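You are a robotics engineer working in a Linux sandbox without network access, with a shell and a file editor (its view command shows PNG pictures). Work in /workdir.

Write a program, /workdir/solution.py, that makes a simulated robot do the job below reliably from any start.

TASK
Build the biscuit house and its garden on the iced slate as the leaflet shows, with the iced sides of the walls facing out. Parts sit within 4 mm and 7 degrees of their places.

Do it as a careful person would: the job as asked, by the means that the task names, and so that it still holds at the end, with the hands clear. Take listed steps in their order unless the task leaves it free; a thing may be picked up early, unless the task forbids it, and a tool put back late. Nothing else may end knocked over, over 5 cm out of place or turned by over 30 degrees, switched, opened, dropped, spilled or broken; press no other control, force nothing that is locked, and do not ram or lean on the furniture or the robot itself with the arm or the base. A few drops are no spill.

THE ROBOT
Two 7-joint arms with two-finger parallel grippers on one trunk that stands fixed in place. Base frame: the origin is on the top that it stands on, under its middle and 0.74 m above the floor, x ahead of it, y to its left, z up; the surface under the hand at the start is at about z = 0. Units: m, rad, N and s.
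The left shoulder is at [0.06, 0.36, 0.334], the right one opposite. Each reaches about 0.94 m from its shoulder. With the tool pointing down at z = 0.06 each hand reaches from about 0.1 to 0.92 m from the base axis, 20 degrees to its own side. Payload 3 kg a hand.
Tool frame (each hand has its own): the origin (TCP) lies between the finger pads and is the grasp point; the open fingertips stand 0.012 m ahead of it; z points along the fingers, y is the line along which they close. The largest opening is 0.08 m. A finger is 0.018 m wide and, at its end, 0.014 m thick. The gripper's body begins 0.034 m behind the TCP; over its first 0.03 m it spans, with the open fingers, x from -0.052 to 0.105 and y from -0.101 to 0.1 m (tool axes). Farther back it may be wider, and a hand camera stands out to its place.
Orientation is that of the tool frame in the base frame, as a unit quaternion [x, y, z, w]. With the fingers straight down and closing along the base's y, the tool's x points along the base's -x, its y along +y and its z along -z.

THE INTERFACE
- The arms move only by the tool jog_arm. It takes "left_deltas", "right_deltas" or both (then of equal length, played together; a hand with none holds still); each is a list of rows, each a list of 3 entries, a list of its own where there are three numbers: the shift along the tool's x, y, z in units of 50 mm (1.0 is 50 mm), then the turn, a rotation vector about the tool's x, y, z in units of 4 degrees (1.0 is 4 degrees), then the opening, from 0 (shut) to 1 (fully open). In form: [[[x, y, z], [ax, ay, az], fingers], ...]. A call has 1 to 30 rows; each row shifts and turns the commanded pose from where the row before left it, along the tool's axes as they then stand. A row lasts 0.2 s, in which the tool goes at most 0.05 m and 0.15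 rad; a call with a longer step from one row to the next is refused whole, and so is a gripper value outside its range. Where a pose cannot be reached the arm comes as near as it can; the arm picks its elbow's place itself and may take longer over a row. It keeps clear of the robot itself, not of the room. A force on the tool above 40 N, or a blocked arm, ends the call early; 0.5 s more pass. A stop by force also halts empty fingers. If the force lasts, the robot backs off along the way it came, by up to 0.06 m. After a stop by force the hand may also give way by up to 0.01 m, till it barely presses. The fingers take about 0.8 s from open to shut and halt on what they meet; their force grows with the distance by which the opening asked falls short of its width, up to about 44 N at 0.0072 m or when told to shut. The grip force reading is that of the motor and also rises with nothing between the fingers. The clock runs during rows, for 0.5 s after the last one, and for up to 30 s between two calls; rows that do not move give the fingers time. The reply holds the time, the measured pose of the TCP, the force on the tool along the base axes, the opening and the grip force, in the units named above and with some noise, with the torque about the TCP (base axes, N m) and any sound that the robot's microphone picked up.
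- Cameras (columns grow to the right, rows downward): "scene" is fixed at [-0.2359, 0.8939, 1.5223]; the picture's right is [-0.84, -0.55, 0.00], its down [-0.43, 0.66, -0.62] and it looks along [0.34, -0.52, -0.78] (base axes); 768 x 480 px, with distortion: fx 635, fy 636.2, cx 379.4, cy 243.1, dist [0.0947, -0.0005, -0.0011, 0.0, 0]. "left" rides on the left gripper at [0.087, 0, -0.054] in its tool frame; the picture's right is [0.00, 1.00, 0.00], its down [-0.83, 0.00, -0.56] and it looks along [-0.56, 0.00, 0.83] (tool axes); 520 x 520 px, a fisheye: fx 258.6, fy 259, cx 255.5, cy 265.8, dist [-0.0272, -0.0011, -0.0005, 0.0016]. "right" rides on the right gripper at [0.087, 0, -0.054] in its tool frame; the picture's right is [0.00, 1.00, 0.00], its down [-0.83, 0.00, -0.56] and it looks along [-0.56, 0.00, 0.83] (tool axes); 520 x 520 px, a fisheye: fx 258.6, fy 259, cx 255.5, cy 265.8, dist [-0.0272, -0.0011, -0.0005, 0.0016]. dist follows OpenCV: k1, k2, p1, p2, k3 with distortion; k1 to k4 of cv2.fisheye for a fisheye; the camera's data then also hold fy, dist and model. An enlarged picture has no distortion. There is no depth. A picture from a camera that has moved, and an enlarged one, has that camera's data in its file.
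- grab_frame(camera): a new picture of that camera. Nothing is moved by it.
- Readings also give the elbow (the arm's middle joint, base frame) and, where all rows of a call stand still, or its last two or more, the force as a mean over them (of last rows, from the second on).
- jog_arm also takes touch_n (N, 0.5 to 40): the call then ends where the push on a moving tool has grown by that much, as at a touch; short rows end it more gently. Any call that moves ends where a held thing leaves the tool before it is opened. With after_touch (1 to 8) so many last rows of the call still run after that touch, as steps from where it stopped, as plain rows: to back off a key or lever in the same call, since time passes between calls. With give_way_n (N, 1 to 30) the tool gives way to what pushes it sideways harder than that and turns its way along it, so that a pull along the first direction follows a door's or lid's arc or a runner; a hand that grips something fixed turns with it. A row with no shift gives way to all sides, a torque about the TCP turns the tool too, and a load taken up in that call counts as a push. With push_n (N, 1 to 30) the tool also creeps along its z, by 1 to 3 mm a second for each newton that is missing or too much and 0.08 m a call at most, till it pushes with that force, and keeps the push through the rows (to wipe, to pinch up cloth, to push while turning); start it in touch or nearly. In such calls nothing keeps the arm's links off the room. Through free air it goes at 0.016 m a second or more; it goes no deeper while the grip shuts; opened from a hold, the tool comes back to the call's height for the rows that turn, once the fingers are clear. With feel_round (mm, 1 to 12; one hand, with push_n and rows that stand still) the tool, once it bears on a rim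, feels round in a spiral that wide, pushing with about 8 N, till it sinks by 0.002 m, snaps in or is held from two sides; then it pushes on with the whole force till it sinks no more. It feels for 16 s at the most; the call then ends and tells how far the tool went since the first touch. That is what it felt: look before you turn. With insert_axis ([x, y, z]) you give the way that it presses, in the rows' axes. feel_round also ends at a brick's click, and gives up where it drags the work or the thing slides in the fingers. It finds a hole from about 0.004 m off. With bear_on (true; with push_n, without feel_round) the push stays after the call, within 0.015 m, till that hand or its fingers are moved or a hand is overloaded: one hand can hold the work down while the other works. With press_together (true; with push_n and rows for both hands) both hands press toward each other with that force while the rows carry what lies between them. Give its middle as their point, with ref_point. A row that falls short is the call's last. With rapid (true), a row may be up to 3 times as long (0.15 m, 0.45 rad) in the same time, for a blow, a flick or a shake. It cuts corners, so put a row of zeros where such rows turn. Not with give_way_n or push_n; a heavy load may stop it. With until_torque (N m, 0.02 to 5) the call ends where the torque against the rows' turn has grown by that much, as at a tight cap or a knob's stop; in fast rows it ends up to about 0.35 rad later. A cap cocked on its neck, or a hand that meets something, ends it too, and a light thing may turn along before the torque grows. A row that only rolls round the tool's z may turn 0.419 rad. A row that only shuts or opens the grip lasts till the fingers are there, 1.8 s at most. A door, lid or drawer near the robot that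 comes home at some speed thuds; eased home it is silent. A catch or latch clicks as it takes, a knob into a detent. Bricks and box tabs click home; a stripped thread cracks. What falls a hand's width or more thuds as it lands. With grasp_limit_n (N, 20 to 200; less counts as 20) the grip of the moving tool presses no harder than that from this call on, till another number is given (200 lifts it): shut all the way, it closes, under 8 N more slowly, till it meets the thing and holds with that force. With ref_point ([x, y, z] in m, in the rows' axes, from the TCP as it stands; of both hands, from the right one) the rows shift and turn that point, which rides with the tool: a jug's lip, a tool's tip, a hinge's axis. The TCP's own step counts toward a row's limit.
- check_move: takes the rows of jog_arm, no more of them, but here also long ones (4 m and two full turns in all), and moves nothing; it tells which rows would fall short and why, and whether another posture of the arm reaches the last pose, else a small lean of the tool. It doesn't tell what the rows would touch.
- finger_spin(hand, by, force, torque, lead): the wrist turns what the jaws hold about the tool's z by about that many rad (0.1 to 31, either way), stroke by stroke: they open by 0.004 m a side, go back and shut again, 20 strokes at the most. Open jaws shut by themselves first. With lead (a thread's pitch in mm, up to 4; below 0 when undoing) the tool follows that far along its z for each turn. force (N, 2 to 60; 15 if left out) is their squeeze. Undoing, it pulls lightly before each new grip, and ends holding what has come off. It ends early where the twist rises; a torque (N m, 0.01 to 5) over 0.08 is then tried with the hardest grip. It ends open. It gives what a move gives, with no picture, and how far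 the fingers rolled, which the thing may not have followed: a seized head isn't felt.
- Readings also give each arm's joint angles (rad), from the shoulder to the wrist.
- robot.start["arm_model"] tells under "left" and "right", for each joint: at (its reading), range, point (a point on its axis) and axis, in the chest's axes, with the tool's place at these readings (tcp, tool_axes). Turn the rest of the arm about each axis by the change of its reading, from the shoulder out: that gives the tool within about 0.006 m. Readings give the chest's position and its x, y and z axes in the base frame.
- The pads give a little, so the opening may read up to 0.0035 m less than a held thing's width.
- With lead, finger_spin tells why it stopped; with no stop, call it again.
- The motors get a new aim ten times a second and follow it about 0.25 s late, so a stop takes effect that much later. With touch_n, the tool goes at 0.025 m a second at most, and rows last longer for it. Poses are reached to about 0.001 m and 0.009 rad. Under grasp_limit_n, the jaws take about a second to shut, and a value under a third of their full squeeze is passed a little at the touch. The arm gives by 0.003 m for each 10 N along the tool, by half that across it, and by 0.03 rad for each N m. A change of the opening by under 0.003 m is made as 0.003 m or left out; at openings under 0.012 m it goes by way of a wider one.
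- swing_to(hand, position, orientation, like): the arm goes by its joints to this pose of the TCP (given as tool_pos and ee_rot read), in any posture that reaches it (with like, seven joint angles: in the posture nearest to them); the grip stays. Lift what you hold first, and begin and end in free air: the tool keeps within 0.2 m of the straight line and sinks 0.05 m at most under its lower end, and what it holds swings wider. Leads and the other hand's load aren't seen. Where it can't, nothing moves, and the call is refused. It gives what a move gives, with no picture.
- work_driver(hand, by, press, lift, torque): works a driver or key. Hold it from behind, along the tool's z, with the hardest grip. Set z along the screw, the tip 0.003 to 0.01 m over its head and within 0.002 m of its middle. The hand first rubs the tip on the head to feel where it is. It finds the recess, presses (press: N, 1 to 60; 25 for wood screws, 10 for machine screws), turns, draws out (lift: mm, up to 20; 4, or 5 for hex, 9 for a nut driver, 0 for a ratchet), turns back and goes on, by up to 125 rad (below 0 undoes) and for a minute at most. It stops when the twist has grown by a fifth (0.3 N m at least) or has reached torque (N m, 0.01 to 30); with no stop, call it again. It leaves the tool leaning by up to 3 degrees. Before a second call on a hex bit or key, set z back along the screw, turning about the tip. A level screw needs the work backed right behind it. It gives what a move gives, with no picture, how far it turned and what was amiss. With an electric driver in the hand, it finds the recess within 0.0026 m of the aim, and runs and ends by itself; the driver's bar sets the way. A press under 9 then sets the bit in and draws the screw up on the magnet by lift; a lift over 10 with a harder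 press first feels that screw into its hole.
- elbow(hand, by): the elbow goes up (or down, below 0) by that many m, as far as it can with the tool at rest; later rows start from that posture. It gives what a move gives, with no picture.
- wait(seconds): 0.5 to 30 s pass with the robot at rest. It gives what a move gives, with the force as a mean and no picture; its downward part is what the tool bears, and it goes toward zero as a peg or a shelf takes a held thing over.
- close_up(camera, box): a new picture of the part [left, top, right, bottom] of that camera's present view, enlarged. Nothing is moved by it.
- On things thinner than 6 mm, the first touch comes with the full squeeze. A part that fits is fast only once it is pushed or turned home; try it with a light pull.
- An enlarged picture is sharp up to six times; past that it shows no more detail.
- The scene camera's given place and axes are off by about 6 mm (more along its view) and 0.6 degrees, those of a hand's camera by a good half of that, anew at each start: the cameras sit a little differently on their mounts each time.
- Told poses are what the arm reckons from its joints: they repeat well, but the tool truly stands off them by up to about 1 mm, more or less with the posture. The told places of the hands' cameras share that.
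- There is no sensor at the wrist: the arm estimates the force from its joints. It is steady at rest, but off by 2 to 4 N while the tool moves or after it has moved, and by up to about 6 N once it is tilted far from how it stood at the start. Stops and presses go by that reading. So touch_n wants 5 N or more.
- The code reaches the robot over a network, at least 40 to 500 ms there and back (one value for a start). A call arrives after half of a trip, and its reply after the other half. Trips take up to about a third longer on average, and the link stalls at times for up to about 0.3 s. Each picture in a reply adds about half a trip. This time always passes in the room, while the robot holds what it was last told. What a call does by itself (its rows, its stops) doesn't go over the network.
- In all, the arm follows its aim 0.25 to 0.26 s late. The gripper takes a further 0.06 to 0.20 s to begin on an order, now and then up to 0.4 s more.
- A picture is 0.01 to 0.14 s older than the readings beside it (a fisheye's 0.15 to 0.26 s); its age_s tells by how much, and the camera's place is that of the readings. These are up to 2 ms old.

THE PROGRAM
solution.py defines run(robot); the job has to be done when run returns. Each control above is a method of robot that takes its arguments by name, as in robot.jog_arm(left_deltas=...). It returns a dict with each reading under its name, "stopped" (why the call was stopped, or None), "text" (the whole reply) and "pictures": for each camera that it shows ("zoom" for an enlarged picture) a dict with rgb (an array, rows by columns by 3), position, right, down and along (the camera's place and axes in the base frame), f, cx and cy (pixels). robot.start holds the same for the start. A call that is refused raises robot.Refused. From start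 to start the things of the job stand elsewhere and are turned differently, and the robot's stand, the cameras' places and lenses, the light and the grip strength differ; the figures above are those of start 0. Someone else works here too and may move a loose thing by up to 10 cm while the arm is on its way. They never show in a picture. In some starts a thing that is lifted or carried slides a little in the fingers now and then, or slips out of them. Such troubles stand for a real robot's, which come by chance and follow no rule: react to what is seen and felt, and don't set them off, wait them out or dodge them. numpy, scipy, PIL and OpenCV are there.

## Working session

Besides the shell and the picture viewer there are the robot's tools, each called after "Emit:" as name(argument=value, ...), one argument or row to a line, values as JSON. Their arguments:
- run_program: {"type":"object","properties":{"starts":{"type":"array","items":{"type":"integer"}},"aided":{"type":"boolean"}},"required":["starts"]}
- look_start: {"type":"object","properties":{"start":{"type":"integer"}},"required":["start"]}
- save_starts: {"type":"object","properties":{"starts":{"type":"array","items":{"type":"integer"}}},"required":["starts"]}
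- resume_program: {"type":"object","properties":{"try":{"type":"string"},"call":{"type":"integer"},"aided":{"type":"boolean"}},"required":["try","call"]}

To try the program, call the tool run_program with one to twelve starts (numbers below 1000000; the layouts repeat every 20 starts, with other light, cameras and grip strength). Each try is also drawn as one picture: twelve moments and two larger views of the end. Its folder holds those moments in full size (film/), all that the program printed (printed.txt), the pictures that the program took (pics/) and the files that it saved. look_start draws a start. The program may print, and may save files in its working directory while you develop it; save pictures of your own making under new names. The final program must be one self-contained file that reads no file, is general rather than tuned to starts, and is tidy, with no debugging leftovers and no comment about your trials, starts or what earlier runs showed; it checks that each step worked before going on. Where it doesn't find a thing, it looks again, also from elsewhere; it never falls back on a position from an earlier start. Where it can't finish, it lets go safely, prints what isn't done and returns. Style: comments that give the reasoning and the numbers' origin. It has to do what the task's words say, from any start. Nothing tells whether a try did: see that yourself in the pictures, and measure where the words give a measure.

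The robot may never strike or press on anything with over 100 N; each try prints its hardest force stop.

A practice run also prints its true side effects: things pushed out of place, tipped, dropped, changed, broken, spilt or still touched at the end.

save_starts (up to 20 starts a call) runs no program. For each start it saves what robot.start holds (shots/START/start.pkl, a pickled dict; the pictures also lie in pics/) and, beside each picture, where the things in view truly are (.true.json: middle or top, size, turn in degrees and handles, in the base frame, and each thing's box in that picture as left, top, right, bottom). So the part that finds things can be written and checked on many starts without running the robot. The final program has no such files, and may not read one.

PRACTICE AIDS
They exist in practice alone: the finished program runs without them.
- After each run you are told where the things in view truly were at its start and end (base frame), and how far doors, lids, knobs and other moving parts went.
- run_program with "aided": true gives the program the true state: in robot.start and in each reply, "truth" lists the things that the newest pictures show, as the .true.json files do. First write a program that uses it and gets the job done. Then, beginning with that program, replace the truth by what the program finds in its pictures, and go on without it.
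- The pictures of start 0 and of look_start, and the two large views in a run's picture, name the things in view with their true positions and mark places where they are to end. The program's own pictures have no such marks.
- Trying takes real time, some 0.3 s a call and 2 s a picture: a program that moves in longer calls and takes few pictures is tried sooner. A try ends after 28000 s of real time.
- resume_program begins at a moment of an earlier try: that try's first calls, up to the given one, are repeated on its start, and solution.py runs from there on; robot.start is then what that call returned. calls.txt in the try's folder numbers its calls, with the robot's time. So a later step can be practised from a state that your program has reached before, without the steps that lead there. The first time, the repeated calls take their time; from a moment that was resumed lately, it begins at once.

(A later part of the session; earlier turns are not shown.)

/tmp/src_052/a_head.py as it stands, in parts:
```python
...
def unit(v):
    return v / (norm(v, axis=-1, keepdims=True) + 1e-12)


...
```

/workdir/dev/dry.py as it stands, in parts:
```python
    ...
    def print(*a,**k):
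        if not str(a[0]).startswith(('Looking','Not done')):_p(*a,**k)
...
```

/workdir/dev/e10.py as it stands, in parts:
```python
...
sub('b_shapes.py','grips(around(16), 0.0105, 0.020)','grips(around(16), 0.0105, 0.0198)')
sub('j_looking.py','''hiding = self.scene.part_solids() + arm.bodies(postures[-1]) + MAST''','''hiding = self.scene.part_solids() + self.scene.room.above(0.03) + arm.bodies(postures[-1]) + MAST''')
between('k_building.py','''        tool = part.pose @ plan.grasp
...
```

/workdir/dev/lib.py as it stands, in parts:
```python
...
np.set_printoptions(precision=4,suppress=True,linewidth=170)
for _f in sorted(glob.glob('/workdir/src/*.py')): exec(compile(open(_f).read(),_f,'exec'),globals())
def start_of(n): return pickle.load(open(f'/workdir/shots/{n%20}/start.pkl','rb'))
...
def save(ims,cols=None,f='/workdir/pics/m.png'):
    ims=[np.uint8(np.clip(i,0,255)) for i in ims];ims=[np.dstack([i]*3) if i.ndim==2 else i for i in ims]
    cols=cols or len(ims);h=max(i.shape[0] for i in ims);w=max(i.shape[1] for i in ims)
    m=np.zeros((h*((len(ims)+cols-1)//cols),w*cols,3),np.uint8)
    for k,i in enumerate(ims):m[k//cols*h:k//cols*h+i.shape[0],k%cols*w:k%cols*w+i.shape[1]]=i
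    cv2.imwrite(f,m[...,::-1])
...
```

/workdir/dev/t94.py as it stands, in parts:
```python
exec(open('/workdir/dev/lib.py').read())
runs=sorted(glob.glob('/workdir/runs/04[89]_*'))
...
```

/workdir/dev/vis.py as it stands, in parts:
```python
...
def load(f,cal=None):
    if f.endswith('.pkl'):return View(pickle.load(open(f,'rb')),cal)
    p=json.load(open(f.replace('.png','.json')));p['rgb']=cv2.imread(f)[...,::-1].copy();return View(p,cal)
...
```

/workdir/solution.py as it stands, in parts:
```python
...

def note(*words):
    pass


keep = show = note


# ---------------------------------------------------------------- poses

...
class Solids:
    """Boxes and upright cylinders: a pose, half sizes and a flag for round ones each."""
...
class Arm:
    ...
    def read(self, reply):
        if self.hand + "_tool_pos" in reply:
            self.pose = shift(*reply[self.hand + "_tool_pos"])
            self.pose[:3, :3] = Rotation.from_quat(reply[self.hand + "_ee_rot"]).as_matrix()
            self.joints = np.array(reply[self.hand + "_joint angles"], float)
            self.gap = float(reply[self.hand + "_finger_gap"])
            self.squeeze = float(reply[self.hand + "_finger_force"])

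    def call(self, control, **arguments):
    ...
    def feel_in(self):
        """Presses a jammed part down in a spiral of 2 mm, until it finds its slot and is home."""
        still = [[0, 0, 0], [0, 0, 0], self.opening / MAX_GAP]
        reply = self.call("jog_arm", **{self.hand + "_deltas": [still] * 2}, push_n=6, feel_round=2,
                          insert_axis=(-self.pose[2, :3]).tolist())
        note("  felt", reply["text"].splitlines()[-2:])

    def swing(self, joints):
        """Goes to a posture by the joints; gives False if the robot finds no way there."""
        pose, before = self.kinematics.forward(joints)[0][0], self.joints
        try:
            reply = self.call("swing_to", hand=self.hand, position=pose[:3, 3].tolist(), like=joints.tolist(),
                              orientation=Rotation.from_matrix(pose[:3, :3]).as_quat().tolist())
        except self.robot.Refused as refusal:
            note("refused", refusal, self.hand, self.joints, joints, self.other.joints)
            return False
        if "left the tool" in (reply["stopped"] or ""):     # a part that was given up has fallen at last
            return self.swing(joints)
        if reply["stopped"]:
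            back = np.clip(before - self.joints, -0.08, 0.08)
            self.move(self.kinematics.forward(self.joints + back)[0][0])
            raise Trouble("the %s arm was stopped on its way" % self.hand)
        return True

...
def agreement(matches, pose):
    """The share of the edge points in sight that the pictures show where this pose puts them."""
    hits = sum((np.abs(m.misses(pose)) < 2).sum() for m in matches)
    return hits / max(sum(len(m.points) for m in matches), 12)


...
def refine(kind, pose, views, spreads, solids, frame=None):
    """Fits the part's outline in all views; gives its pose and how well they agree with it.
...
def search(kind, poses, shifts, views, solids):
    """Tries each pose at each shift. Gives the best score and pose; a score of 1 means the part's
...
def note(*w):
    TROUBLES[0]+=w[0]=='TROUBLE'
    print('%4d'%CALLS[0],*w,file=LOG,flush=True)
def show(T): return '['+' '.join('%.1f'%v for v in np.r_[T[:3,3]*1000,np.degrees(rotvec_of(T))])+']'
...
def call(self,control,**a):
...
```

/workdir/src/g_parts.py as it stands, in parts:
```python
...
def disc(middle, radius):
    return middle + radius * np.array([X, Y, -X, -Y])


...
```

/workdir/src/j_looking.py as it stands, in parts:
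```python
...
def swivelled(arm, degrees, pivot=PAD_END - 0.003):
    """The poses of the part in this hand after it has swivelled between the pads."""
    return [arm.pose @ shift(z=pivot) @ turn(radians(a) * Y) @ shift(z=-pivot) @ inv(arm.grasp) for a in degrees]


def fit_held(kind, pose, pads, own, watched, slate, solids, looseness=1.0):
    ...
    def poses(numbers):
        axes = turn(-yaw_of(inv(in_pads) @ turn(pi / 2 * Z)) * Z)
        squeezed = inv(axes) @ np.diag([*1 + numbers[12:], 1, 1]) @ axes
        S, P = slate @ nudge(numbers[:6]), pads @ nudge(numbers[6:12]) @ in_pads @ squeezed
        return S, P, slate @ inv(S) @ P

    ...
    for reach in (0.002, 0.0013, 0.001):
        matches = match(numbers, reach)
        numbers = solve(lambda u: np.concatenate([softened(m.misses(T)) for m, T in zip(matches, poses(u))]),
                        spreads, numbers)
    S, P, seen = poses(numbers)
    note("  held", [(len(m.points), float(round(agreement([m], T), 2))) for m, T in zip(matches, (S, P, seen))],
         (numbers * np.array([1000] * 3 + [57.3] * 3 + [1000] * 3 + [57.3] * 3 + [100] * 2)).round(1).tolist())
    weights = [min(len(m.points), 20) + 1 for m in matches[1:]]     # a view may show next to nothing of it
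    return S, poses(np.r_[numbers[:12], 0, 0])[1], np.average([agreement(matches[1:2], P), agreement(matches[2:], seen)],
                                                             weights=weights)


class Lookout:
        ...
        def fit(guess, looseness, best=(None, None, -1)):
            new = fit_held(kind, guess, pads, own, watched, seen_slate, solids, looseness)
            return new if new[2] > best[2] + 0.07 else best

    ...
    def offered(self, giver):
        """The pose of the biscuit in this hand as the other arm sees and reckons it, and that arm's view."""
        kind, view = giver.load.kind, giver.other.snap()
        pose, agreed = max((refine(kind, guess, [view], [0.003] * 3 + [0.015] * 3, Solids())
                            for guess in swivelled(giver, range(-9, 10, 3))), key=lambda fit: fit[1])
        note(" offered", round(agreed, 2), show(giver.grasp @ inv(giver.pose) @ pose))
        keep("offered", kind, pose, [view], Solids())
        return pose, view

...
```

```bash
cd /workdir && cat > dev/final.py <<'E'
import ast,glob,re
s=''.join(open(f).read() for f in sorted(glob.glob('/workdir/src/*.py')))
lines=s.splitlines(True);drop=set()
for n in ast.walk(ast.parse(s)):
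    if isinstance(n,ast.Expr) and isinstance(n.value,ast.Call) and getattr(n.value.func,'id','') in('note','keep'):
        drop|=set(range(n.lineno-1,n.end_lineno))
s=''.join(l for i,l in enumerate(lines) if i not in drop)
def sub(a,b):
    global s
    assert s.count(a)==1,(a,s.count(a));s=s.replace(a,b)
sub('def note(*words):\n    pass\n\n\nkeep = show = note\n\n\n','')
sub('''        reply = self.call("jog_arm", **{self.hand + "_deltas": [still] * 2}, push_n=6, feel_round=2,
                          insert_axis''','''        self.call("jog_arm", **{self.hand + "_deltas": [still] * 2}, push_n=6, feel_round=2,
                  insert_axis''')
sub('Refused as refusal:','Refused:')
ast.parse(s);assert not re.search(r'\b(note|keep|show)\(',s)
open('/workdir/solution.py','w').write(s)
E
python dev/final.py && python -m pyflakes solution.py; wc -l solution.py; awk 'length>124' solution.py | wc -l; python - <<'E'
import ast,collections,re
s=open('/workdir/solution.py').read();t=ast.parse(s)
names=collections.Counter(re.findall(r'[A-Za-z_]\w*',re.sub(r'""".*?"""|#[^\n]*','',s,flags=re.S)))
defs=set()
for n in ast.walk(t):
    if isinstance(n,(ast.FunctionDef,ast.ClassDef)):defs.add(n.name)
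    if isinstance(n,ast.Name) and isinstance(n.ctx,ast.Store):defs.add(n.id)
    if isinstance(n,ast.Attribute) and isinstance(n.ctx,ast.Store):defs.add(n.attr)
    if isinstance(n,ast.alias):defs.add(n.asname or n.name)
print('once:',[d for d in defs if names[d]==1])
for f in ast.walk(t):
    if isinstance(f,ast.FunctionDef):
        st={n.id for n in ast.walk(f) if isinstance(n,ast.Name) and isinstance(n.ctx,ast.Store)}|{a.arg for a in f.args.args}
        ld={n.id for n in ast.walk(f) if isinstance(n,ast.Name) and isinstance(n.ctx,ast.Load)}
        if st-ld-{'_','self'}:print(f.name,st-ld-{'_','self'})
E
grep -n -i "trial\b\|start [0-9]\|earlier\|debug\|open(" solution.py | cut -c1-140
```

```text
2899 solution.py
1
once: ['run', '__add__']
offered {'agreed'}
708:    def is_open(self, pixels):
995:    return sample(image, pixels), view.is_open(pixels)
1182:            seen = view.is_open(pixels) & ~solids.hide(view.position, points + pose[:3, 3])
python3.13: No module named pyflakes
```

```bash
cd /workdir && python - <<'E'
exec(open('/workdir/dev/ed.py').read())
sub('j_looking.py','''        pose, agreed = max((refine(kind, guess, [view], [0.003] * 3 + [0.015] * 3, Solids())
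                            for guess in swivelled(giver, range(-9, 10, 3))), key=lambda fit: fit[1])
        note(" offered", round(agreed, 2), show(''','''        pose = max((refine(kind, guess, [view], [0.003] * 3 + [0.015] * 3, Solids())
                    for guess in swivelled(giver, range(-9, 10, 3))), key=lambda fit: fit[1])[0]
        note(" offered", show(''')
sub('j_looking.py','''    return S, poses(np.r_[numbers[:12], 0, 0])[1], np.average([agreement(matches[1:2], P), agreement(matches[2:], seen)],
                                                             weights=weights)
''','''    agreed = np.average([agreement(matches[1:2], P), agreement(matches[2:], seen)], weights=weights)
    return S, poses(np.r_[numbers[:12], 0, 0])[1], agreed
''')
E
python dev/final.py && awk 'length>124' solution.py; rm -rf /tmp/src_053; cp -r src /tmp/src_053; cp solution.py /tmp/final_053.py; df -h /workdir | tail -1
```

```text
        return sorted((other for other in self.scene.parts if other.kind.is_loose and not other.place and other is not part),
/dev/vda        252G   28G   54G  34% /
```

Emit:
run_program(
  starts=[180,181,182,183,184,185,186,187,173,174,175,176],
)

```text
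start 180: the program ran to its end; ended at 1797 s after 929 calls; force stops 0; side effects: none; picture: runs/053_start180/film.png
truly, at the start (base frame, m): iced slate middle [0.339, -0.046, 0.014], turned -84.0 degrees; door gable middle [0.395, 0.302, 0.054], turned -90.0 degrees; biscuit wall middle [0.395, 0.173, 0.036], turned -90.0 degrees; biscuit roof middle [0.42, -0.265, 0.031], turned -90.0 degrees; biscuit fence middle [0.325, 0.338, 0.026], turned -90.0 degrees; round window gable middle [0.46, 0.302, 0.054], turned -90.0 degrees; biscuit wall middle [0.46, 0.173, 0.036], turned -90.0 degrees; biscuit roof middle [0.42, -0.36, 0.031], turned -90.0 degrees; biscuit fence middle [0.325, 0.258, 0.026], turned -90.0 degrees; wafer roll middle [0.259, 0.295, 0.024], turned 0.0 degrees; sugar snowman middle [0.264, 0.192, 0.034], turned 148.0 degrees; chocolate stick middle [0.46, -0.445, 0.046], turned -90.0 degrees; large star biscuit middle [0.28, -0.26, 0.016], turned -90.0 degrees; medium star biscuit middle [0.28, -0.393, 0.016], turned -90.0 degrees; small star biscuit middle [0.28, -0.332, 0.016], turned -90.0 degrees; meringue tip middle [0.337, -0.494, 0.017], turned -169.0 degrees
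truly, at the end (base frame, m): iced slate middle [0.339, -0.046, 0.014], turned -84.0 degrees; door gable middle [0.311, -0.006, 0.06], turned -84.0 degrees; biscuit roof middle [0.357, 0.038, 0.094], turned 96.0 degrees; biscuit fence middle [0.26, -0.057, 0.032], turned 95.0 degrees; round window gable middle [0.411, 0.004, 0.06], turned 96.0 degrees; biscuit wall middle [0.365, -0.048, 0.042], turned 6.0 degrees; biscuit roof middle [0.365, -0.04, 0.094], turned 96.0 degrees; biscuit fence middle [0.251, 0.034, 0.032], turned 96.0 degrees; wafer roll middle [0.361, -0.001, 0.112], turned 96.0 degrees; sugar snowman middle [0.285, -0.136, 0.04], turned -94.0 degrees; large star biscuit middle [0.377, -0.132, 0.034], turned -145.0 degrees; medium star biscuit middle [0.377, -0.133, 0.045], turned -144.0 degrees; small star biscuit middle [0.377, -0.132, 0.056], turned -144.0 degrees; tiny star biscuit middle [0.377, -0.132, 0.067], turned 94.0 degrees; meringue tip middle [0.377, -0.131, 0.089], turned 104.0 degrees; open biscuit bag middle [0.294, -0.701, 0.121], turned -92.0 degrees
Looking again: the fingers did not get hold of the medium star.

start 181: the program ran to its end; ended at 1690 s after 1046 calls; force stops 0; side effects: none; picture: runs/053_start181/film.png
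truly, at the start (base frame, m): iced slate middle [0.332, -0.046, 0.014], turned -100.0 degrees; door gable middle [0.395, 0.302, 0.054], turned -90.0 degrees; biscuit wall middle [0.395, 0.173, 0.036], turned -90.0 degrees; biscuit roof middle [0.42, -0.265, 0.031], turned -90.0 degrees; biscuit fence middle [0.325, 0.338, 0.026], turned -90.0 degrees; round window gable middle [0.46, 0.302, 0.054], turned -90.0 degrees; biscuit wall middle [0.46, 0.173, 0.036], turned -90.0 degrees; biscuit roof middle [0.42, -0.36, 0.031], turned -90.0 degrees; biscuit fence middle [0.325, 0.258, 0.026], turned -90.0 degrees; wafer roll middle [0.259, 0.295, 0.024], turned 0.0 degrees; sugar snowman middle [0.16, 0.254, 0.024], turned 111.0 degrees; chocolate stick middle [0.46, -0.445, 0.046], turned -90.0 degrees; large star biscuit middle [0.395, -0.449, 0.016], turned -169.0 degrees; medium star biscuit middle [0.238, -0.528, 0.006], turned 179.0 degrees; small star biscuit middle [0.258, -0.34, 0.016], turned 176.0 degrees; tiny star biscuit middle [0.28, -0.45, 0.016], turned -90.0 degrees
truly, at the end (base frame, m): iced slate middle [0.332, -0.046, 0.014], turned -100.0 degrees; door gable middle [0.316, -0.001, 0.06], turned -100.0 degrees; biscuit wall middle [0.357, -0.056, 0.042], turned -10.0 degrees; biscuit roof middle [0.372, 0.029, 0.094], turned 80.0 degrees; biscuit fence middle [0.253, -0.035, 0.032], turned 80.0 degrees; round window gable middle [0.414, -0.018, 0.06], turned 80.0 degrees; biscuit roof middle [0.358, -0.048, 0.094], turned 80.0 degrees; biscuit fence middle [0.269, 0.054, 0.032], turned 80.0 degrees; wafer roll middle [0.365, -0.01, 0.112], turned 80.0 degrees; sugar snowman middle [0.256, -0.119, 0.04], turned -12.0 degrees; large star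 biscuit middle [0.346, -0.141, 0.034], turned 139.0 degrees; medium star biscuit middle [0.345, -0.139, 0.045], turned 80.0 degrees; small star biscuit middle [0.345, -0.14, 0.056], turned 139.0 degrees; tiny star biscuit middle [0.346, -0.14, 0.067], turned -160.0 degrees; meringue tip middle [0.345, -0.14, 0.089], turned 148.0 degrees; open biscuit bag middle [0.294, -0.701, 0.121], turned -92.0 degrees
Looking again: the wall slipped out of the fingers.

start 182: the program ran to its end; ended at 1565 s after 837 calls; force stops 0; side effects: none; picture: runs/053_start182/film.png
truly, at the start (base frame, m): iced slate middle [0.279, -0.038, 0.014], turned 95.0 degrees; door gable middle [0.395, 0.302, 0.054], turned -90.0 degrees; biscuit wall middle [0.395, 0.173, 0.036], turned -90.0 degrees; biscuit roof middle [0.42, -0.265, 0.031], turned -90.0 degrees; biscuit fence middle [0.325, 0.338, 0.026], turned -90.0 degrees; round window gable middle [0.46, 0.302, 0.054], turned -90.0 degrees; biscuit wall middle [0.46, 0.173, 0.036], turned -90.0 degrees; biscuit roof middle [0.42, -0.36, 0.031], turned -90.0 degrees; biscuit fence middle [0.325, 0.258, 0.026], turned -90.0 degrees; wafer roll middle [0.259, 0.295, 0.024], turned 0.0 degrees; sugar snowman middle [0.17, 0.259, 0.024], turned 124.0 degrees; chocolate stick middle [0.46, -0.445, 0.046], turned -90.0 degrees; large star biscuit middle [0.289, -0.237, 0.016], turned 88.0 degrees; medium star biscuit middle [0.28, -0.393, 0.016], turned -90.0 degrees; small star biscuit middle [0.28, -0.332, 0.016], turned -90.0 degrees; tiny star biscuit middle [0.256, -0.534, 0.006], turned -76.0 degrees
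truly, at the end (base frame, m): iced slate middle [0.279, -0.038, 0.014], turned 95.0 degrees; door gable middle [0.307, -0.078, 0.06], turned 95.0 degrees; biscuit wall middle [0.261, -0.128, 0.042], turned 4.0 degrees; biscuit roof middle [0.259, -0.121, 0.094], turned 95.0 degrees; biscuit fence middle [0.358, -0.027, 0.032], turned -86.0 degrees; round window gable middle [0.206, -0.086, 0.06], turned -85.0 degrees; biscuit wall middle [0.252, -0.035, 0.042], turned -175.0 degrees; biscuit roof middle [0.254, -0.043, 0.094], turned -85.0 degrees; biscuit fence middle [0.366, -0.119, 0.032], turned -85.0 degrees; wafer roll middle [0.256, -0.082, 0.112], turned 95.0 degrees; sugar snowman middle [0.334, 0.051, 0.04], turned -138.0 degrees; large star biscuit middle [0.242, 0.049, 0.034], turned 155.0 degrees; medium star biscuit middle [0.242, 0.05, 0.045], turned 34.0 degrees; small star biscuit middle [0.242, 0.049, 0.056], turned -85.0 degrees; tiny star biscuit middle [0.241, 0.049, 0.067], turned -147.0 degrees; meringue tip middle [0.243, 0.05, 0.089], turned -85.0 degrees
Looking again: the large star is no longer where it was seen.

start 183: the program ran to its end; ended at 1617 s after 904 calls; force stops 0; side effects: none; picture: runs/053_start183/film.png
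truly, at the start (base frame, m): iced slate middle [0.344, 0.045, 0.014], turned -92.0 degrees; door gable middle [0.393, 0.395, 0.054], turned -92.0 degrees; biscuit wall middle [0.388, 0.267, 0.036], turned -92.0 degrees; biscuit roof middle [0.42, -0.165, 0.031], turned -90.0 degrees; biscuit fence middle [0.324, 0.434, 0.026], turned -92.0 degrees; round window gable middle [0.458, 0.393, 0.054], turned -92.0 degrees; biscuit wall middle [0.453, 0.264, 0.036], turned -92.0 degrees; biscuit roof middle [0.42, -0.26, 0.031], turned -90.0 degrees; biscuit fence middle [0.321, 0.354, 0.026], turned -92.0 degrees; wafer roll middle [0.256, 0.394, 0.024], turned -2.0 degrees; sugar snowman middle [0.35, 0.31, 0.034], turned -4.0 degrees; chocolate stick middle [0.46, -0.345, 0.046], turned -90.0 degrees; large star biscuit middle [0.281, -0.138, 0.016], turned -73.0 degrees; medium star biscuit middle [0.28, -0.293, 0.016], turned -90.0 degrees; small star biscuit middle [0.28, -0.232, 0.016], turned -90.0 degrees; tiny star biscuit middle [0.26, -0.351, 0.016], turned -147.0 degrees
truly, at the end (base frame, m): iced slate middle [0.344, 0.045, 0.014], turned -92.0 degrees; door gable middle [0.321, 0.088, 0.06], turned -92.0 degrees; biscuit wall middle [0.375, 0.132, 0.042], turned 177.0 degrees; biscuit roof middle [0.373, 0.125, 0.094], turned 88.0 degrees; biscuit fence middle [0.324, 0.434, 0.026], turned -92.0 degrees; round window gable middle [0.422, 0.083, 0.06], turned 87.0 degrees; biscuit wall middle [0.369, 0.039, 0.042], turned -2.0 degrees; biscuit roof middle [0.37, 0.046, 0.094], turned -92.0 degrees; biscuit fence middle [0.321, 0.354, 0.026], turned -92.0 degrees; wafer roll middle [0.371, 0.085, 0.112], turned -92.0 degrees; sugar snowman middle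 [0.351, 0.31, 0.034], turned -4.0 degrees; chocolate stick middle [0.397, -0.149, 0.014], turned 38.0 degrees; large star biscuit middle [0.31, 0.259, 0.016], turned -121.0 degrees; medium star biscuit middle [0.388, -0.344, 0.016], turned -120.0 degrees; small star biscuit middle [0.329, -0.344, 0.016], turned -116.0 degrees; tiny star biscuit middle [0.259, -0.356, 0.016], turned -147.0 degrees
Looking again: the chocolate stick slipped out of the fingers.
Looking again: no grasp suits the chocolate stick.
Looking again: no grasp suits the chocolate stick.
Stopped: no grasp suits the chocolate stick.
Not done: the chocolate stick is not in its place.
Not done: the large star is not in its place.
Not done: the medium star is not in its place.
Not done: the small star is not in its place.
Not done: the tiny star is not in its place.
Not done: the meringue tip is not in its place.
Not done: the fence is not in its place.
Not done: the fence is not in its place.
Not done: the snowman is not in its place.

start 184: the program ran to its end; ended at 1394 s after 815 calls; force stops 0; side effects: none; picture: runs/053_start184/film.png
truly, at the start (base frame, m): iced slate middle [0.322, 0.051, 0.014], turned -23.0 degrees; door gable middle [0.39, 0.401, 0.054], turned -92.0 degrees; biscuit wall middle [0.387, 0.272, 0.036], turned -92.0 degrees; biscuit roof middle [0.42, -0.165, 0.031], turned -90.0 degrees; biscuit fence middle [0.321, 0.439, 0.026], turned -92.0 degrees; round window gable middle [0.455, 0.399, 0.054], turned -92.0 degrees; biscuit wall middle [0.452, 0.27, 0.036], turned -92.0 degrees; biscuit roof middle [0.42, -0.26, 0.031], turned -90.0 degrees; biscuit fence middle [0.319, 0.359, 0.026], turned -92.0 degrees; wafer roll middle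 [0.254, 0.397, 0.024], turned -2.0 degrees; sugar snowman middle [0.222, 0.284, 0.034], turned 10.0 degrees; chocolate stick middle [0.46, -0.345, 0.046], turned -90.0 degrees; large star biscuit middle [0.28, -0.16, 0.016], turned -90.0 degrees; medium star biscuit middle [0.28, -0.293, 0.016], turned -90.0 degrees; small star biscuit middle [0.28, -0.232, 0.016], turned -90.0 degrees; tiny star biscuit middle [0.28, -0.35, 0.016], turned -90.0 degrees
truly, at the end (base frame, m): iced slate middle [0.322, 0.051, 0.014], turned -23.0 degrees; door gable middle [0.273, 0.045, 0.06], turned -22.0 degrees; biscuit wall middle [0.25, 0.108, 0.042], turned -113.0 degrees; biscuit roof middle [0.257, 0.107, 0.094], turned 157.0 degrees; biscuit fence middle [0.209, 0.012, 0.032], turned 157.0 degrees; round window gable middle [0.312, 0.138, 0.06], turned 157.0 degrees; biscuit wall middle [0.336, 0.074, 0.042], turned 67.0 degrees; biscuit roof middle [0.329, 0.077, 0.094], turned -23.0 degrees; biscuit fence middle [0.295, -0.024, 0.032], turned 158.0 degrees; wafer roll middle [0.293, 0.092, 0.112], turned 157.0 degrees; sugar snowman middle [0.376, -0.038, 0.04], turned -99.0 degrees; large star biscuit middle [0.415, 0.044, 0.034], turned -83.0 degrees; medium star biscuit middle [0.415, 0.045, 0.045], turned -143.0 degrees; small star biscuit middle [0.416, 0.044, 0.056], turned -142.0 degrees; tiny star biscuit middle [0.415, 0.045, 0.067], turned -142.0 degrees; meringue tip middle [0.415, 0.045, 0.089], turned 160.0 degrees

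start 185: the program ran to its end; ended at 1459 s after 916 calls; force stops 0; side effects: none; picture: runs/053_start185/film.png
truly, at the start (base frame, m): iced slate middle [0.339, -0.048, 0.014], turned 91.0 degrees; door gable middle [0.395, 0.302, 0.054], turned -90.0 degrees; biscuit wall middle [0.395, 0.173, 0.036], turned -90.0 degrees; biscuit roof middle [0.42, -0.265, 0.031], turned -90.0 degrees; biscuit fence middle [0.325, 0.338, 0.026], turned -90.0 degrees; round window gable middle [0.46, 0.302, 0.054], turned -90.0 degrees; biscuit wall middle [0.46, 0.173, 0.036], turned -90.0 degrees; biscuit roof middle [0.42, -0.36, 0.031], turned -90.0 degrees; biscuit fence middle [0.325, 0.258, 0.026], turned -90.0 degrees; wafer roll middle [0.259, 0.295, 0.024], turned 0.0 degrees; sugar snowman middle [0.243, 0.164, 0.034], turned 28.0 degrees; chocolate stick middle [0.46, -0.445, 0.046], turned -90.0 degrees; large star biscuit middle [0.266, -0.25, 0.016], turned -73.0 degrees; medium star biscuit middle [0.28, -0.393, 0.016], turned -90.0 degrees; small star biscuit middle [0.264, -0.323, 0.016], turned -147.0 degrees; tiny star biscuit middle [0.235, -0.529, 0.006], turned -132.0 degrees
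truly, at the end (base frame, m): iced slate middle [0.339, -0.048, 0.014], turned 91.0 degrees; door gable middle [0.364, -0.09, 0.06], turned 91.0 degrees; biscuit wall middle [0.314, -0.137, 0.042], turned 1.0 degrees; biscuit roof middle [0.314, -0.129, 0.094], turned 90.0 degrees; biscuit fence middle [0.419, -0.042, 0.032], turned -90.0 degrees; round window gable middle [0.264, -0.09, 0.06], turned -89.0 degrees; biscuit wall middle [0.313, -0.043, 0.042], turned -180.0 degrees; biscuit roof middle [0.314, -0.051, 0.094], turned -90.0 degrees; biscuit fence middle [0.42, -0.135, 0.032], turned -90.0 degrees; wafer roll middle [0.313, -0.09, 0.112], turned 90.0 degrees; sugar snowman middle [0.4, 0.037, 0.04], turned 119.0 degrees; large star biscuit middle [0.309, 0.042, 0.034], turned 31.0 degrees; medium star biscuit middle [0.309, 0.042, 0.045], turned 30.0 degrees; small star biscuit middle [0.308, 0.043, 0.056], turned -90.0 degrees; tiny star biscuit middle [0.308, 0.041, 0.067], turned 151.0 degrees; meringue tip middle [0.308, 0.042, 0.089], turned -20.0 degrees
Looking again: the chocolate stick slipped out of the fingers.
Looking again: the snowman slipped out of the fingers.

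start 186: the program ran to its end; ended at 2120 s after 1225 calls; force stops 0; side effects: none; picture: runs/053_start186/film.png
truly, at the start (base frame, m): iced slate middle [0.333, 0.065, 0.014], turned -92.0 degrees; door gable middle [0.395, 0.402, 0.054], turned -90.0 degrees; biscuit wall middle [0.395, 0.273, 0.036], turned -90.0 degrees; biscuit roof middle [0.42, -0.165, 0.031], turned -90.0 degrees; biscuit fence middle [0.325, 0.438, 0.026], turned -90.0 degrees; round window gable middle [0.46, 0.402, 0.054], turned -90.0 degrees; biscuit wall middle [0.46, 0.273, 0.036], turned -90.0 degrees; biscuit roof middle [0.42, -0.26, 0.031], turned -90.0 degrees; biscuit fence middle [0.325, 0.358, 0.026], turned -90.0 degrees; wafer roll middle [0.259, 0.395, 0.024], turned 0.0 degrees; sugar snowman middle [0.32, 0.499, 0.024], turned -10.0 degrees; chocolate stick middle [0.46, -0.345, 0.046], turned -90.0 degrees; large star biscuit middle [0.284, -0.123, 0.016], turned 92.0 degrees; medium star biscuit middle [0.28, -0.293, 0.016], turned -90.0 degrees; small star biscuit middle [0.265, -0.231, 0.016], turned 146.0 degrees; tiny star biscuit middle [0.28, -0.35, 0.016], turned -90.0 degrees
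truly, at the end (base frame, m): iced slate middle [0.333, 0.065, 0.014], turned -92.0 degrees; door gable middle [0.31, 0.107, 0.06], turned -92.0 degrees; biscuit roof middle [0.361, 0.145, 0.094], turned 88.0 degrees; biscuit fence middle [0.252, 0.063, 0.032], turned 89.0 degrees; round window gable middle [0.41, 0.105, 0.06], turned 88.0 degrees; biscuit wall middle [0.36, 0.059, 0.042], turned -2.0 degrees; biscuit roof middle [0.359, 0.067, 0.094], turned -92.0 degrees; biscuit fence middle [0.255, 0.155, 0.032], turned 88.0 degrees; wafer roll middle [0.36, 0.106, 0.112], turned -92.0 degrees; sugar snowman middle [0.268, -0.019, 0.04], turned -40.0 degrees; large star biscuit middle [0.361, -0.025, 0.034], turned 88.0 degrees; medium star biscuit middle [0.36, -0.025, 0.045], turned -153.0 degrees; small star biscuit middle [0.36, -0.026, 0.056], turned 88.0 degrees; tiny star biscuit middle [0.36, -0.025, 0.067], turned -152.0 degrees; meringue tip middle [0.36, -0.026, 0.089], turned -67.0 degrees; open biscuit bag middle [0.294, -0.601, 0.121], turned -92.0 degrees
Looking again: the wafer roll has shifted in the fingers.
Looking again: the fingers did not get hold of the medium star.

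start 187: the program ran to its end; ended at 2687 s after 1457 calls; force stops 1, the hardest at 40 N; side effects: house fence broken; picture: runs/053_start187/film.png
truly, at the start (base frame, m): iced slate middle [0.318, 0.052, 0.014], turned -28.0 degrees; door gable middle [0.395, 0.402, 0.054], turned -90.0 degrees; biscuit wall middle [0.395, 0.273, 0.036], turned -90.0 degrees; biscuit roof middle [0.42, -0.165, 0.031], turned -90.0 degrees; biscuit fence middle [0.325, 0.438, 0.026], turned -90.0 degrees; round window gable middle [0.46, 0.402, 0.054], turned -90.0 degrees; biscuit wall middle [0.46, 0.273, 0.036], turned -90.0 degrees; biscuit roof middle [0.42, -0.26, 0.031], turned -90.0 degrees; biscuit fence middle [0.325, 0.358, 0.026], turned -90.0 degrees; wafer roll middle [0.259, 0.395, 0.024], turned 0.0 degrees; sugar snowman middle [0.261, 0.268, 0.034], turned 44.0 degrees; chocolate stick middle [0.46, -0.345, 0.046], turned -90.0 degrees; large star biscuit middle [0.28, -0.16, 0.016], turned -90.0 degrees; medium star biscuit middle [0.237, -0.427, 0.006], turned 137.0 degrees; small star biscuit middle [0.264, -0.229, 0.016], turned -63.0 degrees; tiny star biscuit middle [0.269, -0.342, 0.016], turned 16.0 degrees
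truly, at the end (base frame, m): iced slate middle [0.318, 0.052, 0.014], turned -28.0 degrees; door gable middle [0.269, 0.05, 0.06], turned -28.0 degrees; biscuit wall middle [0.252, 0.116, 0.042], turned -118.0 degrees; biscuit roof middle [0.258, 0.113, 0.094], turned 152.0 degrees; biscuit fence middle [0.202, 0.023, 0.032], turned 152.0 degrees; round window gable middle [0.317, 0.139, 0.06], turned 153.0 degrees; biscuit wall middle [0.334, 0.072, 0.042], turned 62.0 degrees; biscuit roof middle [0.327, 0.076, 0.094], turned -28.0 degrees; biscuit fence middle [0.285, -0.021, 0.032], turned -28.0 degrees; wafer roll middle [0.293, 0.095, 0.112], turned 152.0 degrees; sugar snowman middle [0.364, -0.042, 0.04], turned 16.0 degrees; large star biscuit middle [0.411, 0.036, 0.034], turned -88.0 degrees; medium star biscuit middle [0.411, 0.036, 0.045], turned 91.0 degrees; small star biscuit middle [0.411, 0.035, 0.056], turned -148.0 degrees; tiny star biscuit middle [0.412, 0.036, 0.067], turned 31.0 degrees; meringue tip middle [0.41, 0.036, 0.089], turned 17.0 degrees
Looking again: the medium star has shifted in the fingers.
Looking again: the fence has shifted in the fingers.

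start 173: the program ran to its end; ended at 1509 s after 853 calls; force stops 0; side effects: none; picture: runs/053_start173/film.png
truly, at the start (base frame, m): iced slate middle [0.292, 0.06, 0.014], turned 1.0 degrees; door gable middle [0.395, 0.402, 0.054], turned -90.0 degrees; biscuit wall middle [0.395, 0.273, 0.036], turned -90.0 degrees; biscuit roof middle [0.42, -0.165, 0.031], turned -90.0 degrees; biscuit fence middle [0.325, 0.438, 0.026], turned -90.0 degrees; round window gable middle [0.46, 0.402, 0.054], turned -90.0 degrees; biscuit wall middle [0.46, 0.273, 0.036], turned -90.0 degrees; biscuit roof middle [0.42, -0.26, 0.031], turned -90.0 degrees; biscuit fence middle [0.325, 0.358, 0.026], turned -90.0 degrees; wafer roll middle [0.259, 0.395, 0.024], turned 0.0 degrees; sugar snowman middle [0.307, 0.501, 0.024], turned 80.0 degrees; chocolate stick middle [0.46, -0.345, 0.046], turned -90.0 degrees; large star biscuit middle [0.265, -0.117, 0.015], turned -157.0 degrees; medium star biscuit middle [0.28, -0.293, 0.016], turned -90.0 degrees; small star biscuit middle [0.28, -0.232, 0.016], turned -90.0 degrees; tiny star biscuit middle [0.263, -0.424, 0.006], turned 55.0 degrees
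truly, at the end (base frame, m): iced slate middle [0.292, 0.06, 0.014], turned 1.0 degrees; door gable middle [0.251, 0.034, 0.06], turned 1.0 degrees; biscuit roof middle [0.21, 0.084, 0.094], turned 1.0 degrees; biscuit fence middle [0.205, -0.022, 0.032], turned -179.0 degrees; round window gable middle [0.249, 0.135, 0.06], turned -179.0 degrees; biscuit wall middle [0.296, 0.086, 0.042], turned 91.0 degrees; biscuit roof middle [0.289, 0.086, 0.094], turned 1.0 degrees; biscuit fence middle [0.298, -0.02, 0.032], turned -178.0 degrees; wafer roll middle [0.25, 0.084, 0.112], turned -179.0 degrees; sugar snowman middle [0.379, -0.001, 0.04], turned -122.0 degrees; large star biscuit middle [0.382, 0.092, 0.034], turned -59.0 degrees; medium star biscuit middle [0.381, 0.092, 0.045], turned -119.0 degrees; small star biscuit middle [0.381, 0.092, 0.056], turned -118.0 degrees; tiny star biscuit middle [0.381, 0.092, 0.067], turned -59.0 degrees; meringue tip middle [0.381, 0.091, 0.089], turned -177.0 degrees; open biscuit bag middle [0.294, -0.601, 0.121], turned -92.0 degrees

start 174: the program ran to its end; ended at 1553 s after 941 calls; force stops 0; side effects: none; picture: runs/053_start174/film.png
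truly, at the start (base frame, m): iced slate middle [0.329, 0.071, 0.014], turned -11.0 degrees; door gable middle [0.395, 0.402, 0.054], turned -90.0 degrees; biscuit wall middle [0.395, 0.273, 0.036], turned -90.0 degrees; biscuit roof middle [0.42, -0.165, 0.031], turned -90.0 degrees; biscuit fence middle [0.325, 0.438, 0.026], turned -90.0 degrees; round window gable middle [0.46, 0.402, 0.054], turned -90.0 degrees; biscuit wall middle [0.46, 0.273, 0.036], turned -90.0 degrees; biscuit roof middle [0.42, -0.26, 0.031], turned -90.0 degrees; biscuit fence middle [0.325, 0.358, 0.026], turned -90.0 degrees; wafer roll middle [0.259, 0.395, 0.024], turned 0.0 degrees; sugar snowman middle [0.362, 0.504, 0.024], turned 6.0 degrees; chocolate stick middle [0.46, -0.345, 0.046], turned -90.0 degrees; large star biscuit middle [0.297, -0.154, 0.016], turned 85.0 degrees; medium star biscuit middle [0.183, -0.427, 0.006], turned 145.0 degrees; small star biscuit middle [0.28, -0.232, 0.016], turned -90.0 degrees; tiny star biscuit middle [0.266, -0.323, 0.016], turned -25.0 degrees
truly, at the end (base frame, m): iced slate middle [0.329, 0.071, 0.014], turned -11.0 degrees; door gable middle [0.283, 0.055, 0.06], turned -11.0 degrees; biscuit wall middle [0.248, 0.112, 0.042], turned -101.0 degrees; biscuit roof middle [0.255, 0.113, 0.094], turned 169.0 degrees; biscuit fence middle [0.318, -0.008, 0.032], turned 169.0 degrees; round window gable middle [0.303, 0.154, 0.06], turned 169.0 degrees; biscuit roof middle [0.332, 0.097, 0.094], turned -11.0 degrees; biscuit fence middle [0.227, 0.01, 0.032], turned 169.0 degrees; wafer roll middle [0.293, 0.105, 0.112], turned 169.0 degrees; sugar snowman middle [0.4, -0.006, 0.04], turned -58.0 degrees; large star biscuit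 middle [0.423, 0.082, 0.034], turned 49.0 degrees; medium star biscuit middle [0.424, 0.082, 0.045], turned 49.0 degrees; small star biscuit middle [0.423, 0.082, 0.056], turned -131.0 degrees; tiny star biscuit middle [0.423, 0.082, 0.067], turned -71.0 degrees; meringue tip middle [0.424, 0.083, 0.089], turned -58.0 degrees; open biscuit bag middle [0.294, -0.601, 0.121], turned -92.0 degrees

start 175: the program ran to its end; ended at 1617 s after 936 calls; force stops 0; side effects: none; picture: runs/053_start175/film.png
truly, at the start (base frame, m): iced slate middle [0.299, 0.005, 0.014], turned -14.0 degrees; door gable middle [0.395, 0.344, 0.054], turned -91.0 degrees; biscuit wall middle [0.393, 0.215, 0.036], turned -91.0 degrees; biscuit roof middle [0.42, -0.215, 0.031], turned -90.0 degrees; biscuit fence middle [0.326, 0.381, 0.026], turned -91.0 degrees; round window gable middle [0.46, 0.343, 0.054], turned -91.0 degrees; biscuit wall middle [0.458, 0.214, 0.036], turned -91.0 degrees; biscuit roof middle [0.42, -0.31, 0.031], turned -90.0 degrees; biscuit fence middle [0.325, 0.301, 0.026], turned -91.0 degrees; wafer roll middle [0.259, 0.339, 0.024], turned -1.0 degrees; sugar snowman middle [0.177, 0.212, 0.024], turned 67.0 degrees; chocolate stick middle [0.46, -0.395, 0.046], turned -90.0 degrees; large star biscuit middle [0.269, -0.2, 0.016], turned -128.0 degrees; medium star biscuit middle [0.263, -0.319, 0.016], turned 72.0 degrees; small star biscuit middle [0.252, -0.487, 0.006], turned -135.0 degrees; tiny star biscuit middle [0.28, -0.4, 0.016], turned -90.0 degrees
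truly, at the end (base frame, m): iced slate middle [0.299, 0.005, 0.014], turned -14.0 degrees; door gable middle [0.252, -0.009, 0.06], turned -13.0 degrees; biscuit wall middle [0.31, 0.029, 0.042], turned 76.0 degrees; biscuit roof middle [0.226, 0.05, 0.094], turned 166.0 degrees; biscuit fence middle [0.283, -0.073, 0.032], turned 166.0 degrees; round window gable middle [0.276, 0.089, 0.06], turned 166.0 degrees; biscuit wall middle [0.219, 0.05, 0.042], turned -104.0 degrees; biscuit roof middle [0.302, 0.031, 0.094], turned -14.0 degrees; biscuit fence middle [0.194, -0.052, 0.032], turned 167.0 degrees; wafer roll middle [0.264, 0.04, 0.112], turned 166.0 degrees; sugar snowman middle [0.367, -0.075, 0.04], turned 52.0 degrees; large star biscuit middle [0.393, 0.013, 0.034], turned 166.0 degrees; medium star biscuit middle [0.394, 0.012, 0.045], turned 47.0 degrees; small star biscuit middle [0.393, 0.012, 0.056], turned -14.0 degrees; tiny star biscuit middle [0.393, 0.013, 0.067], turned -73.0 degrees; meringue tip middle [0.394, 0.013, 0.089], turned 31.0 degrees
Looking again: the wafer roll slipped out of the fingers.

start 176: the program ran to its end; ended at 2754 s after 1505 calls; force stops 0; side effects: none; picture: runs/053_start176/film.png
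truly, at the start (base frame, m): iced slate middle [0.264, 0.073, 0.014], turned 12.0 degrees; door gable middle [0.395, 0.402, 0.054], turned -90.0 degrees; biscuit wall middle [0.395, 0.273, 0.036], turned -90.0 degrees; biscuit roof middle [0.42, -0.165, 0.031], turned -90.0 degrees; biscuit fence middle [0.325, 0.438, 0.026], turned -90.0 degrees; round window gable middle [0.46, 0.402, 0.054], turned -90.0 degrees; biscuit wall middle [0.46, 0.273, 0.036], turned -90.0 degrees; biscuit roof middle [0.42, -0.26, 0.031], turned -90.0 degrees; biscuit fence middle [0.325, 0.358, 0.026], turned -90.0 degrees; wafer roll middle [0.259, 0.395, 0.024], turned 0.0 degrees; sugar snowman middle [0.189, 0.28, 0.024], turned 28.0 degrees; chocolate stick middle [0.46, -0.345, 0.046], turned -90.0 degrees; large star biscuit middle [0.251, -0.139, 0.016], turned -161.0 degrees; medium star biscuit middle [0.28, -0.293, 0.016], turned -90.0 degrees; small star biscuit middle [0.28, -0.232, 0.016], turned -90.0 degrees; tiny star biscuit middle [0.279, -0.368, 0.016], turned -130.0 degrees
truly, at the end (base frame, m): iced slate middle [0.264, 0.073, 0.014], turned 12.0 degrees; door gable middle [0.228, 0.042, 0.06], turned 13.0 degrees; biscuit wall middle [0.264, 0.101, 0.042], turned 102.0 degrees; biscuit roof middle [0.18, 0.082, 0.094], turned 12.0 degrees; biscuit fence middle [0.284, -0.004, 0.032], turned -169.0 degrees; round window gable middle [0.208, 0.14, 0.06], turned -168.0 degrees; biscuit roof middle [0.256, 0.098, 0.094], turned 11.0 degrees; biscuit fence middle [0.195, -0.022, 0.032], turned -168.0 degrees; wafer roll middle [0.218, 0.09, 0.111], turned -169.0 degrees; sugar snowman middle [0.36, 0.03, 0.04], turned -45.0 degrees; large star biscuit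 middle [0.346, 0.121, 0.034], turned 131.0 degrees; medium star biscuit middle [0.347, 0.121, 0.045], turned -108.0 degrees; small star biscuit middle [0.346, 0.121, 0.056], turned -108.0 degrees; tiny star biscuit middle [0.346, 0.121, 0.067], turned -109.0 degrees; meringue tip middle [0.346, 0.12, 0.089], turned -11.0 degrees; open biscuit bag middle [0.294, -0.601, 0.121], turned -92.0 degrees
Looking again: the wafer roll slipped out of the fingers.
Looking again: the wafer roll slipped out of the fingers.
Looking again: the wafer roll slipped out of the fingers.
Looking again: the wafer roll slipped out of the fingers.
Looking again: the wafer roll slipped out of the fingers.
Looking again: the wafer roll slipped out of the fingers.
Looking again: the wafer roll slipped out of the fingers.
```

```bash
cd /workdir; ls runs/053_start187 runs/053_start187/film; ls runs/053_start187/pics | wc -l; ls runs/053_start187/pics | tail -4; tail -3 runs/053_start187/calls.txt; ls runs/053_start183/pics | tail -4; cat runs/053_start187/pics/$(ls runs/053_start187/pics | grep json | tail -1) | head -c 600
```

```text
runs/053_start187:
calls.txt
film
film.png
pics
printed.txt
solution.py

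runs/053_start187/film:
00_0s.png
01_51s.png
02_122s.png
03_266s.png
04_415s.png
05_632s.png
06_875s.png
07_1081s.png
08_1330s.png
09_1827s.png
10_2250s.png
11_2687s.png
868
996_zoom.json
996_zoom.png
997_left.json
997_left.png
1453 2678.8 s close_up
1454 2683.4 s swing_to
1455 2686.7 s swing_to
961_right.json
961_right.png
962_zoom.json
962_zoom.png
{"position": [0.3109, 0.0288, 0.1472], "right": [0.8812, -0.4729, 0.0055], "down": [-0.4645, -0.8631, 0.1983], "along": [-0.0891, -0.1772, -0.9801], "f": 258.6, "cx": 255.5, "cy": 265.8, "fy": 259.0, "dist": [-0.0272, -0.0011, -0.0005, 0.0016], "model": "fisheye", "age_s": 0.257}
```

View /workdir/runs/053_start183/film.png

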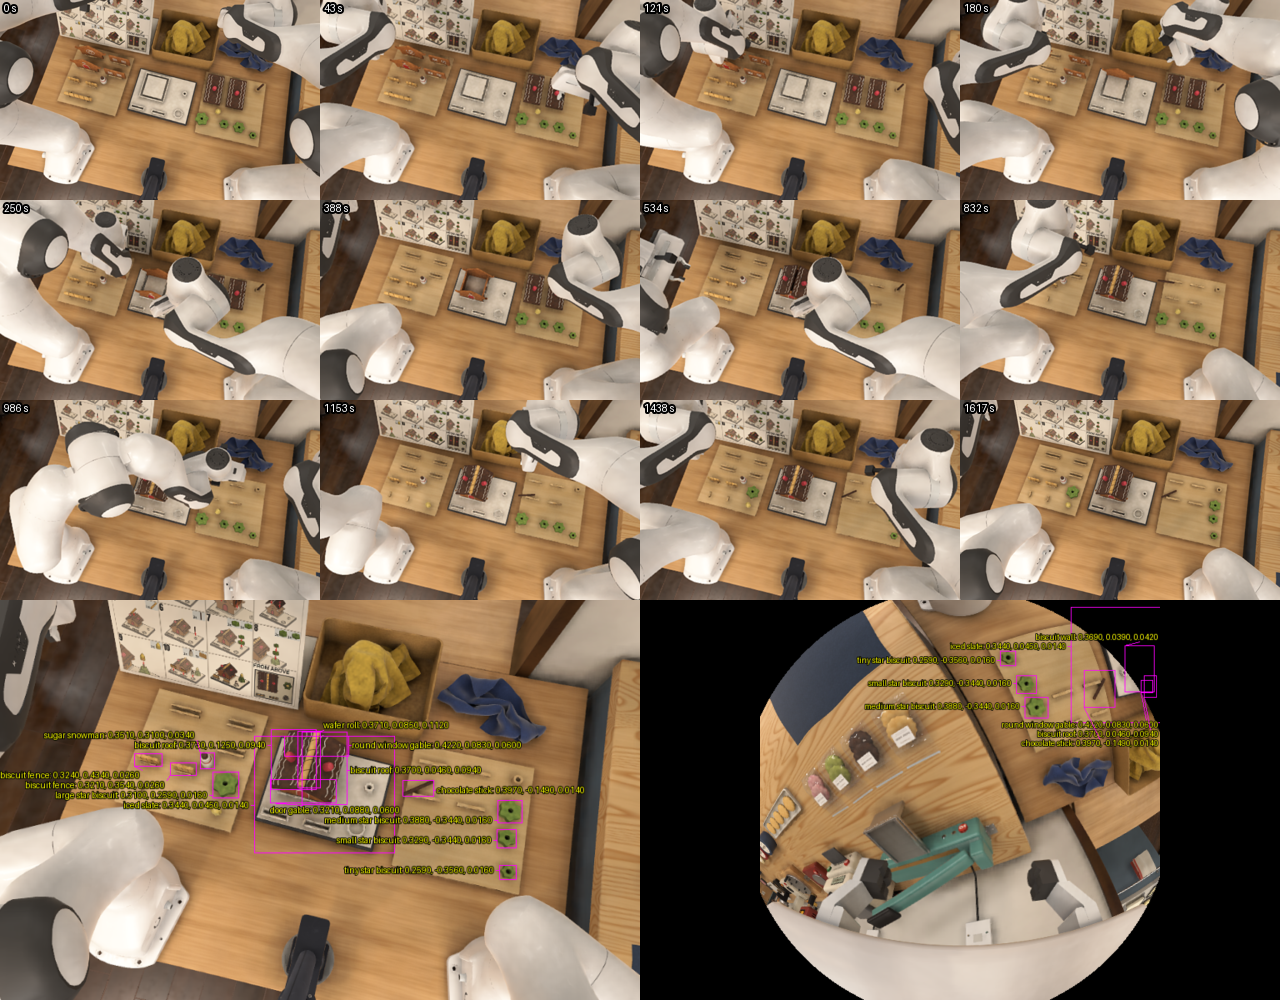

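```bash
cd /workdir && export OMP_NUM_THREADS=1 && cat >> dev/lib.py <<'E'
def pic(run,call):
    f=glob.glob('/workdir/runs/%s/pics/%03d_*.json'%(run,call));f=[x for x in f if 'zoom' in x] or f
    if not f: return None
    d=json.load(open(f[0]));d['rgb']=cv2.imread(f[0][:-4]+'png')[...,::-1].copy();d['name']=f[0].split('_')[-1][:-5];return d
def proj(d,P):
    q=(P-d['position'])@np.array([d['right'],d['down'],d['along']]).T;xy=q[...,:2]/q[...,2:]
    if d.get('model')=='fisheye':
        r=norm(xy,axis=-1,keepdims=True);t=np.arctan(r);k=d['dist'];xy=xy/r*t*(1+k[0]*t**2+k[1]*t**4+k[2]*t**6+k[3]*t**8)
    return xy*[d['f'],d.get('fy',d['f'])]+[d['cx'],d['cy']]
def ortho(d,c,half,z,n=500):
    a=np.linspace(half,-half,n);P=np.stack([*np.meshgrid(c[0]+a,c[1]+a,indexing='ij'),np.full((n,n),z)],-1);p=np.float32(proj(d,P))
    return cv2.remap(d['rgb'],p[...,0],p[...,1],cv2.INTER_CUBIC)
E
cat > /tmp/v3.py <<'E'
exec(open('/workdir/dev/lib.py').read())
c=np.array([.42,-.2125,.018]);o=[]
for f in glob.glob('/workdir/runs/053_start183/pics/*.json'):
    n=int(f.split('/')[-1].split('_')[0])
    if n<420: continue
    d=json.load(open(f));p=proj(d,disc(c,.06))
    if p.min()>0 and p.max()<2*d['cx'] and unit(c-d['position'])@d['along']>.7: o.append((norm(c-d['position'])/d['f']/(-unit(c-d['position'])[2]),n,f,d['position']))
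o.sort();ims=[];last=[]
for s,n,f,p in o:
    if any(norm(np.subtract(p,q))<.05 for q in last):continue
    last.append(p);d=json.load(open(f));d['rgb']=cv2.imread(f[:-4]+'png')[...,::-1].copy();ims.append(ortho(d,c,.1,.018,600));print(n,s,p)
    if len(ims)==2:break
save(ims,2)
E
python /tmp/v3.py
```

```text
658 0.0002321386725569381 [0.5238, -0.1528, 0.1704]
908 0.0007672659086224096 [0.3038, -0.1783, 0.3343]
```

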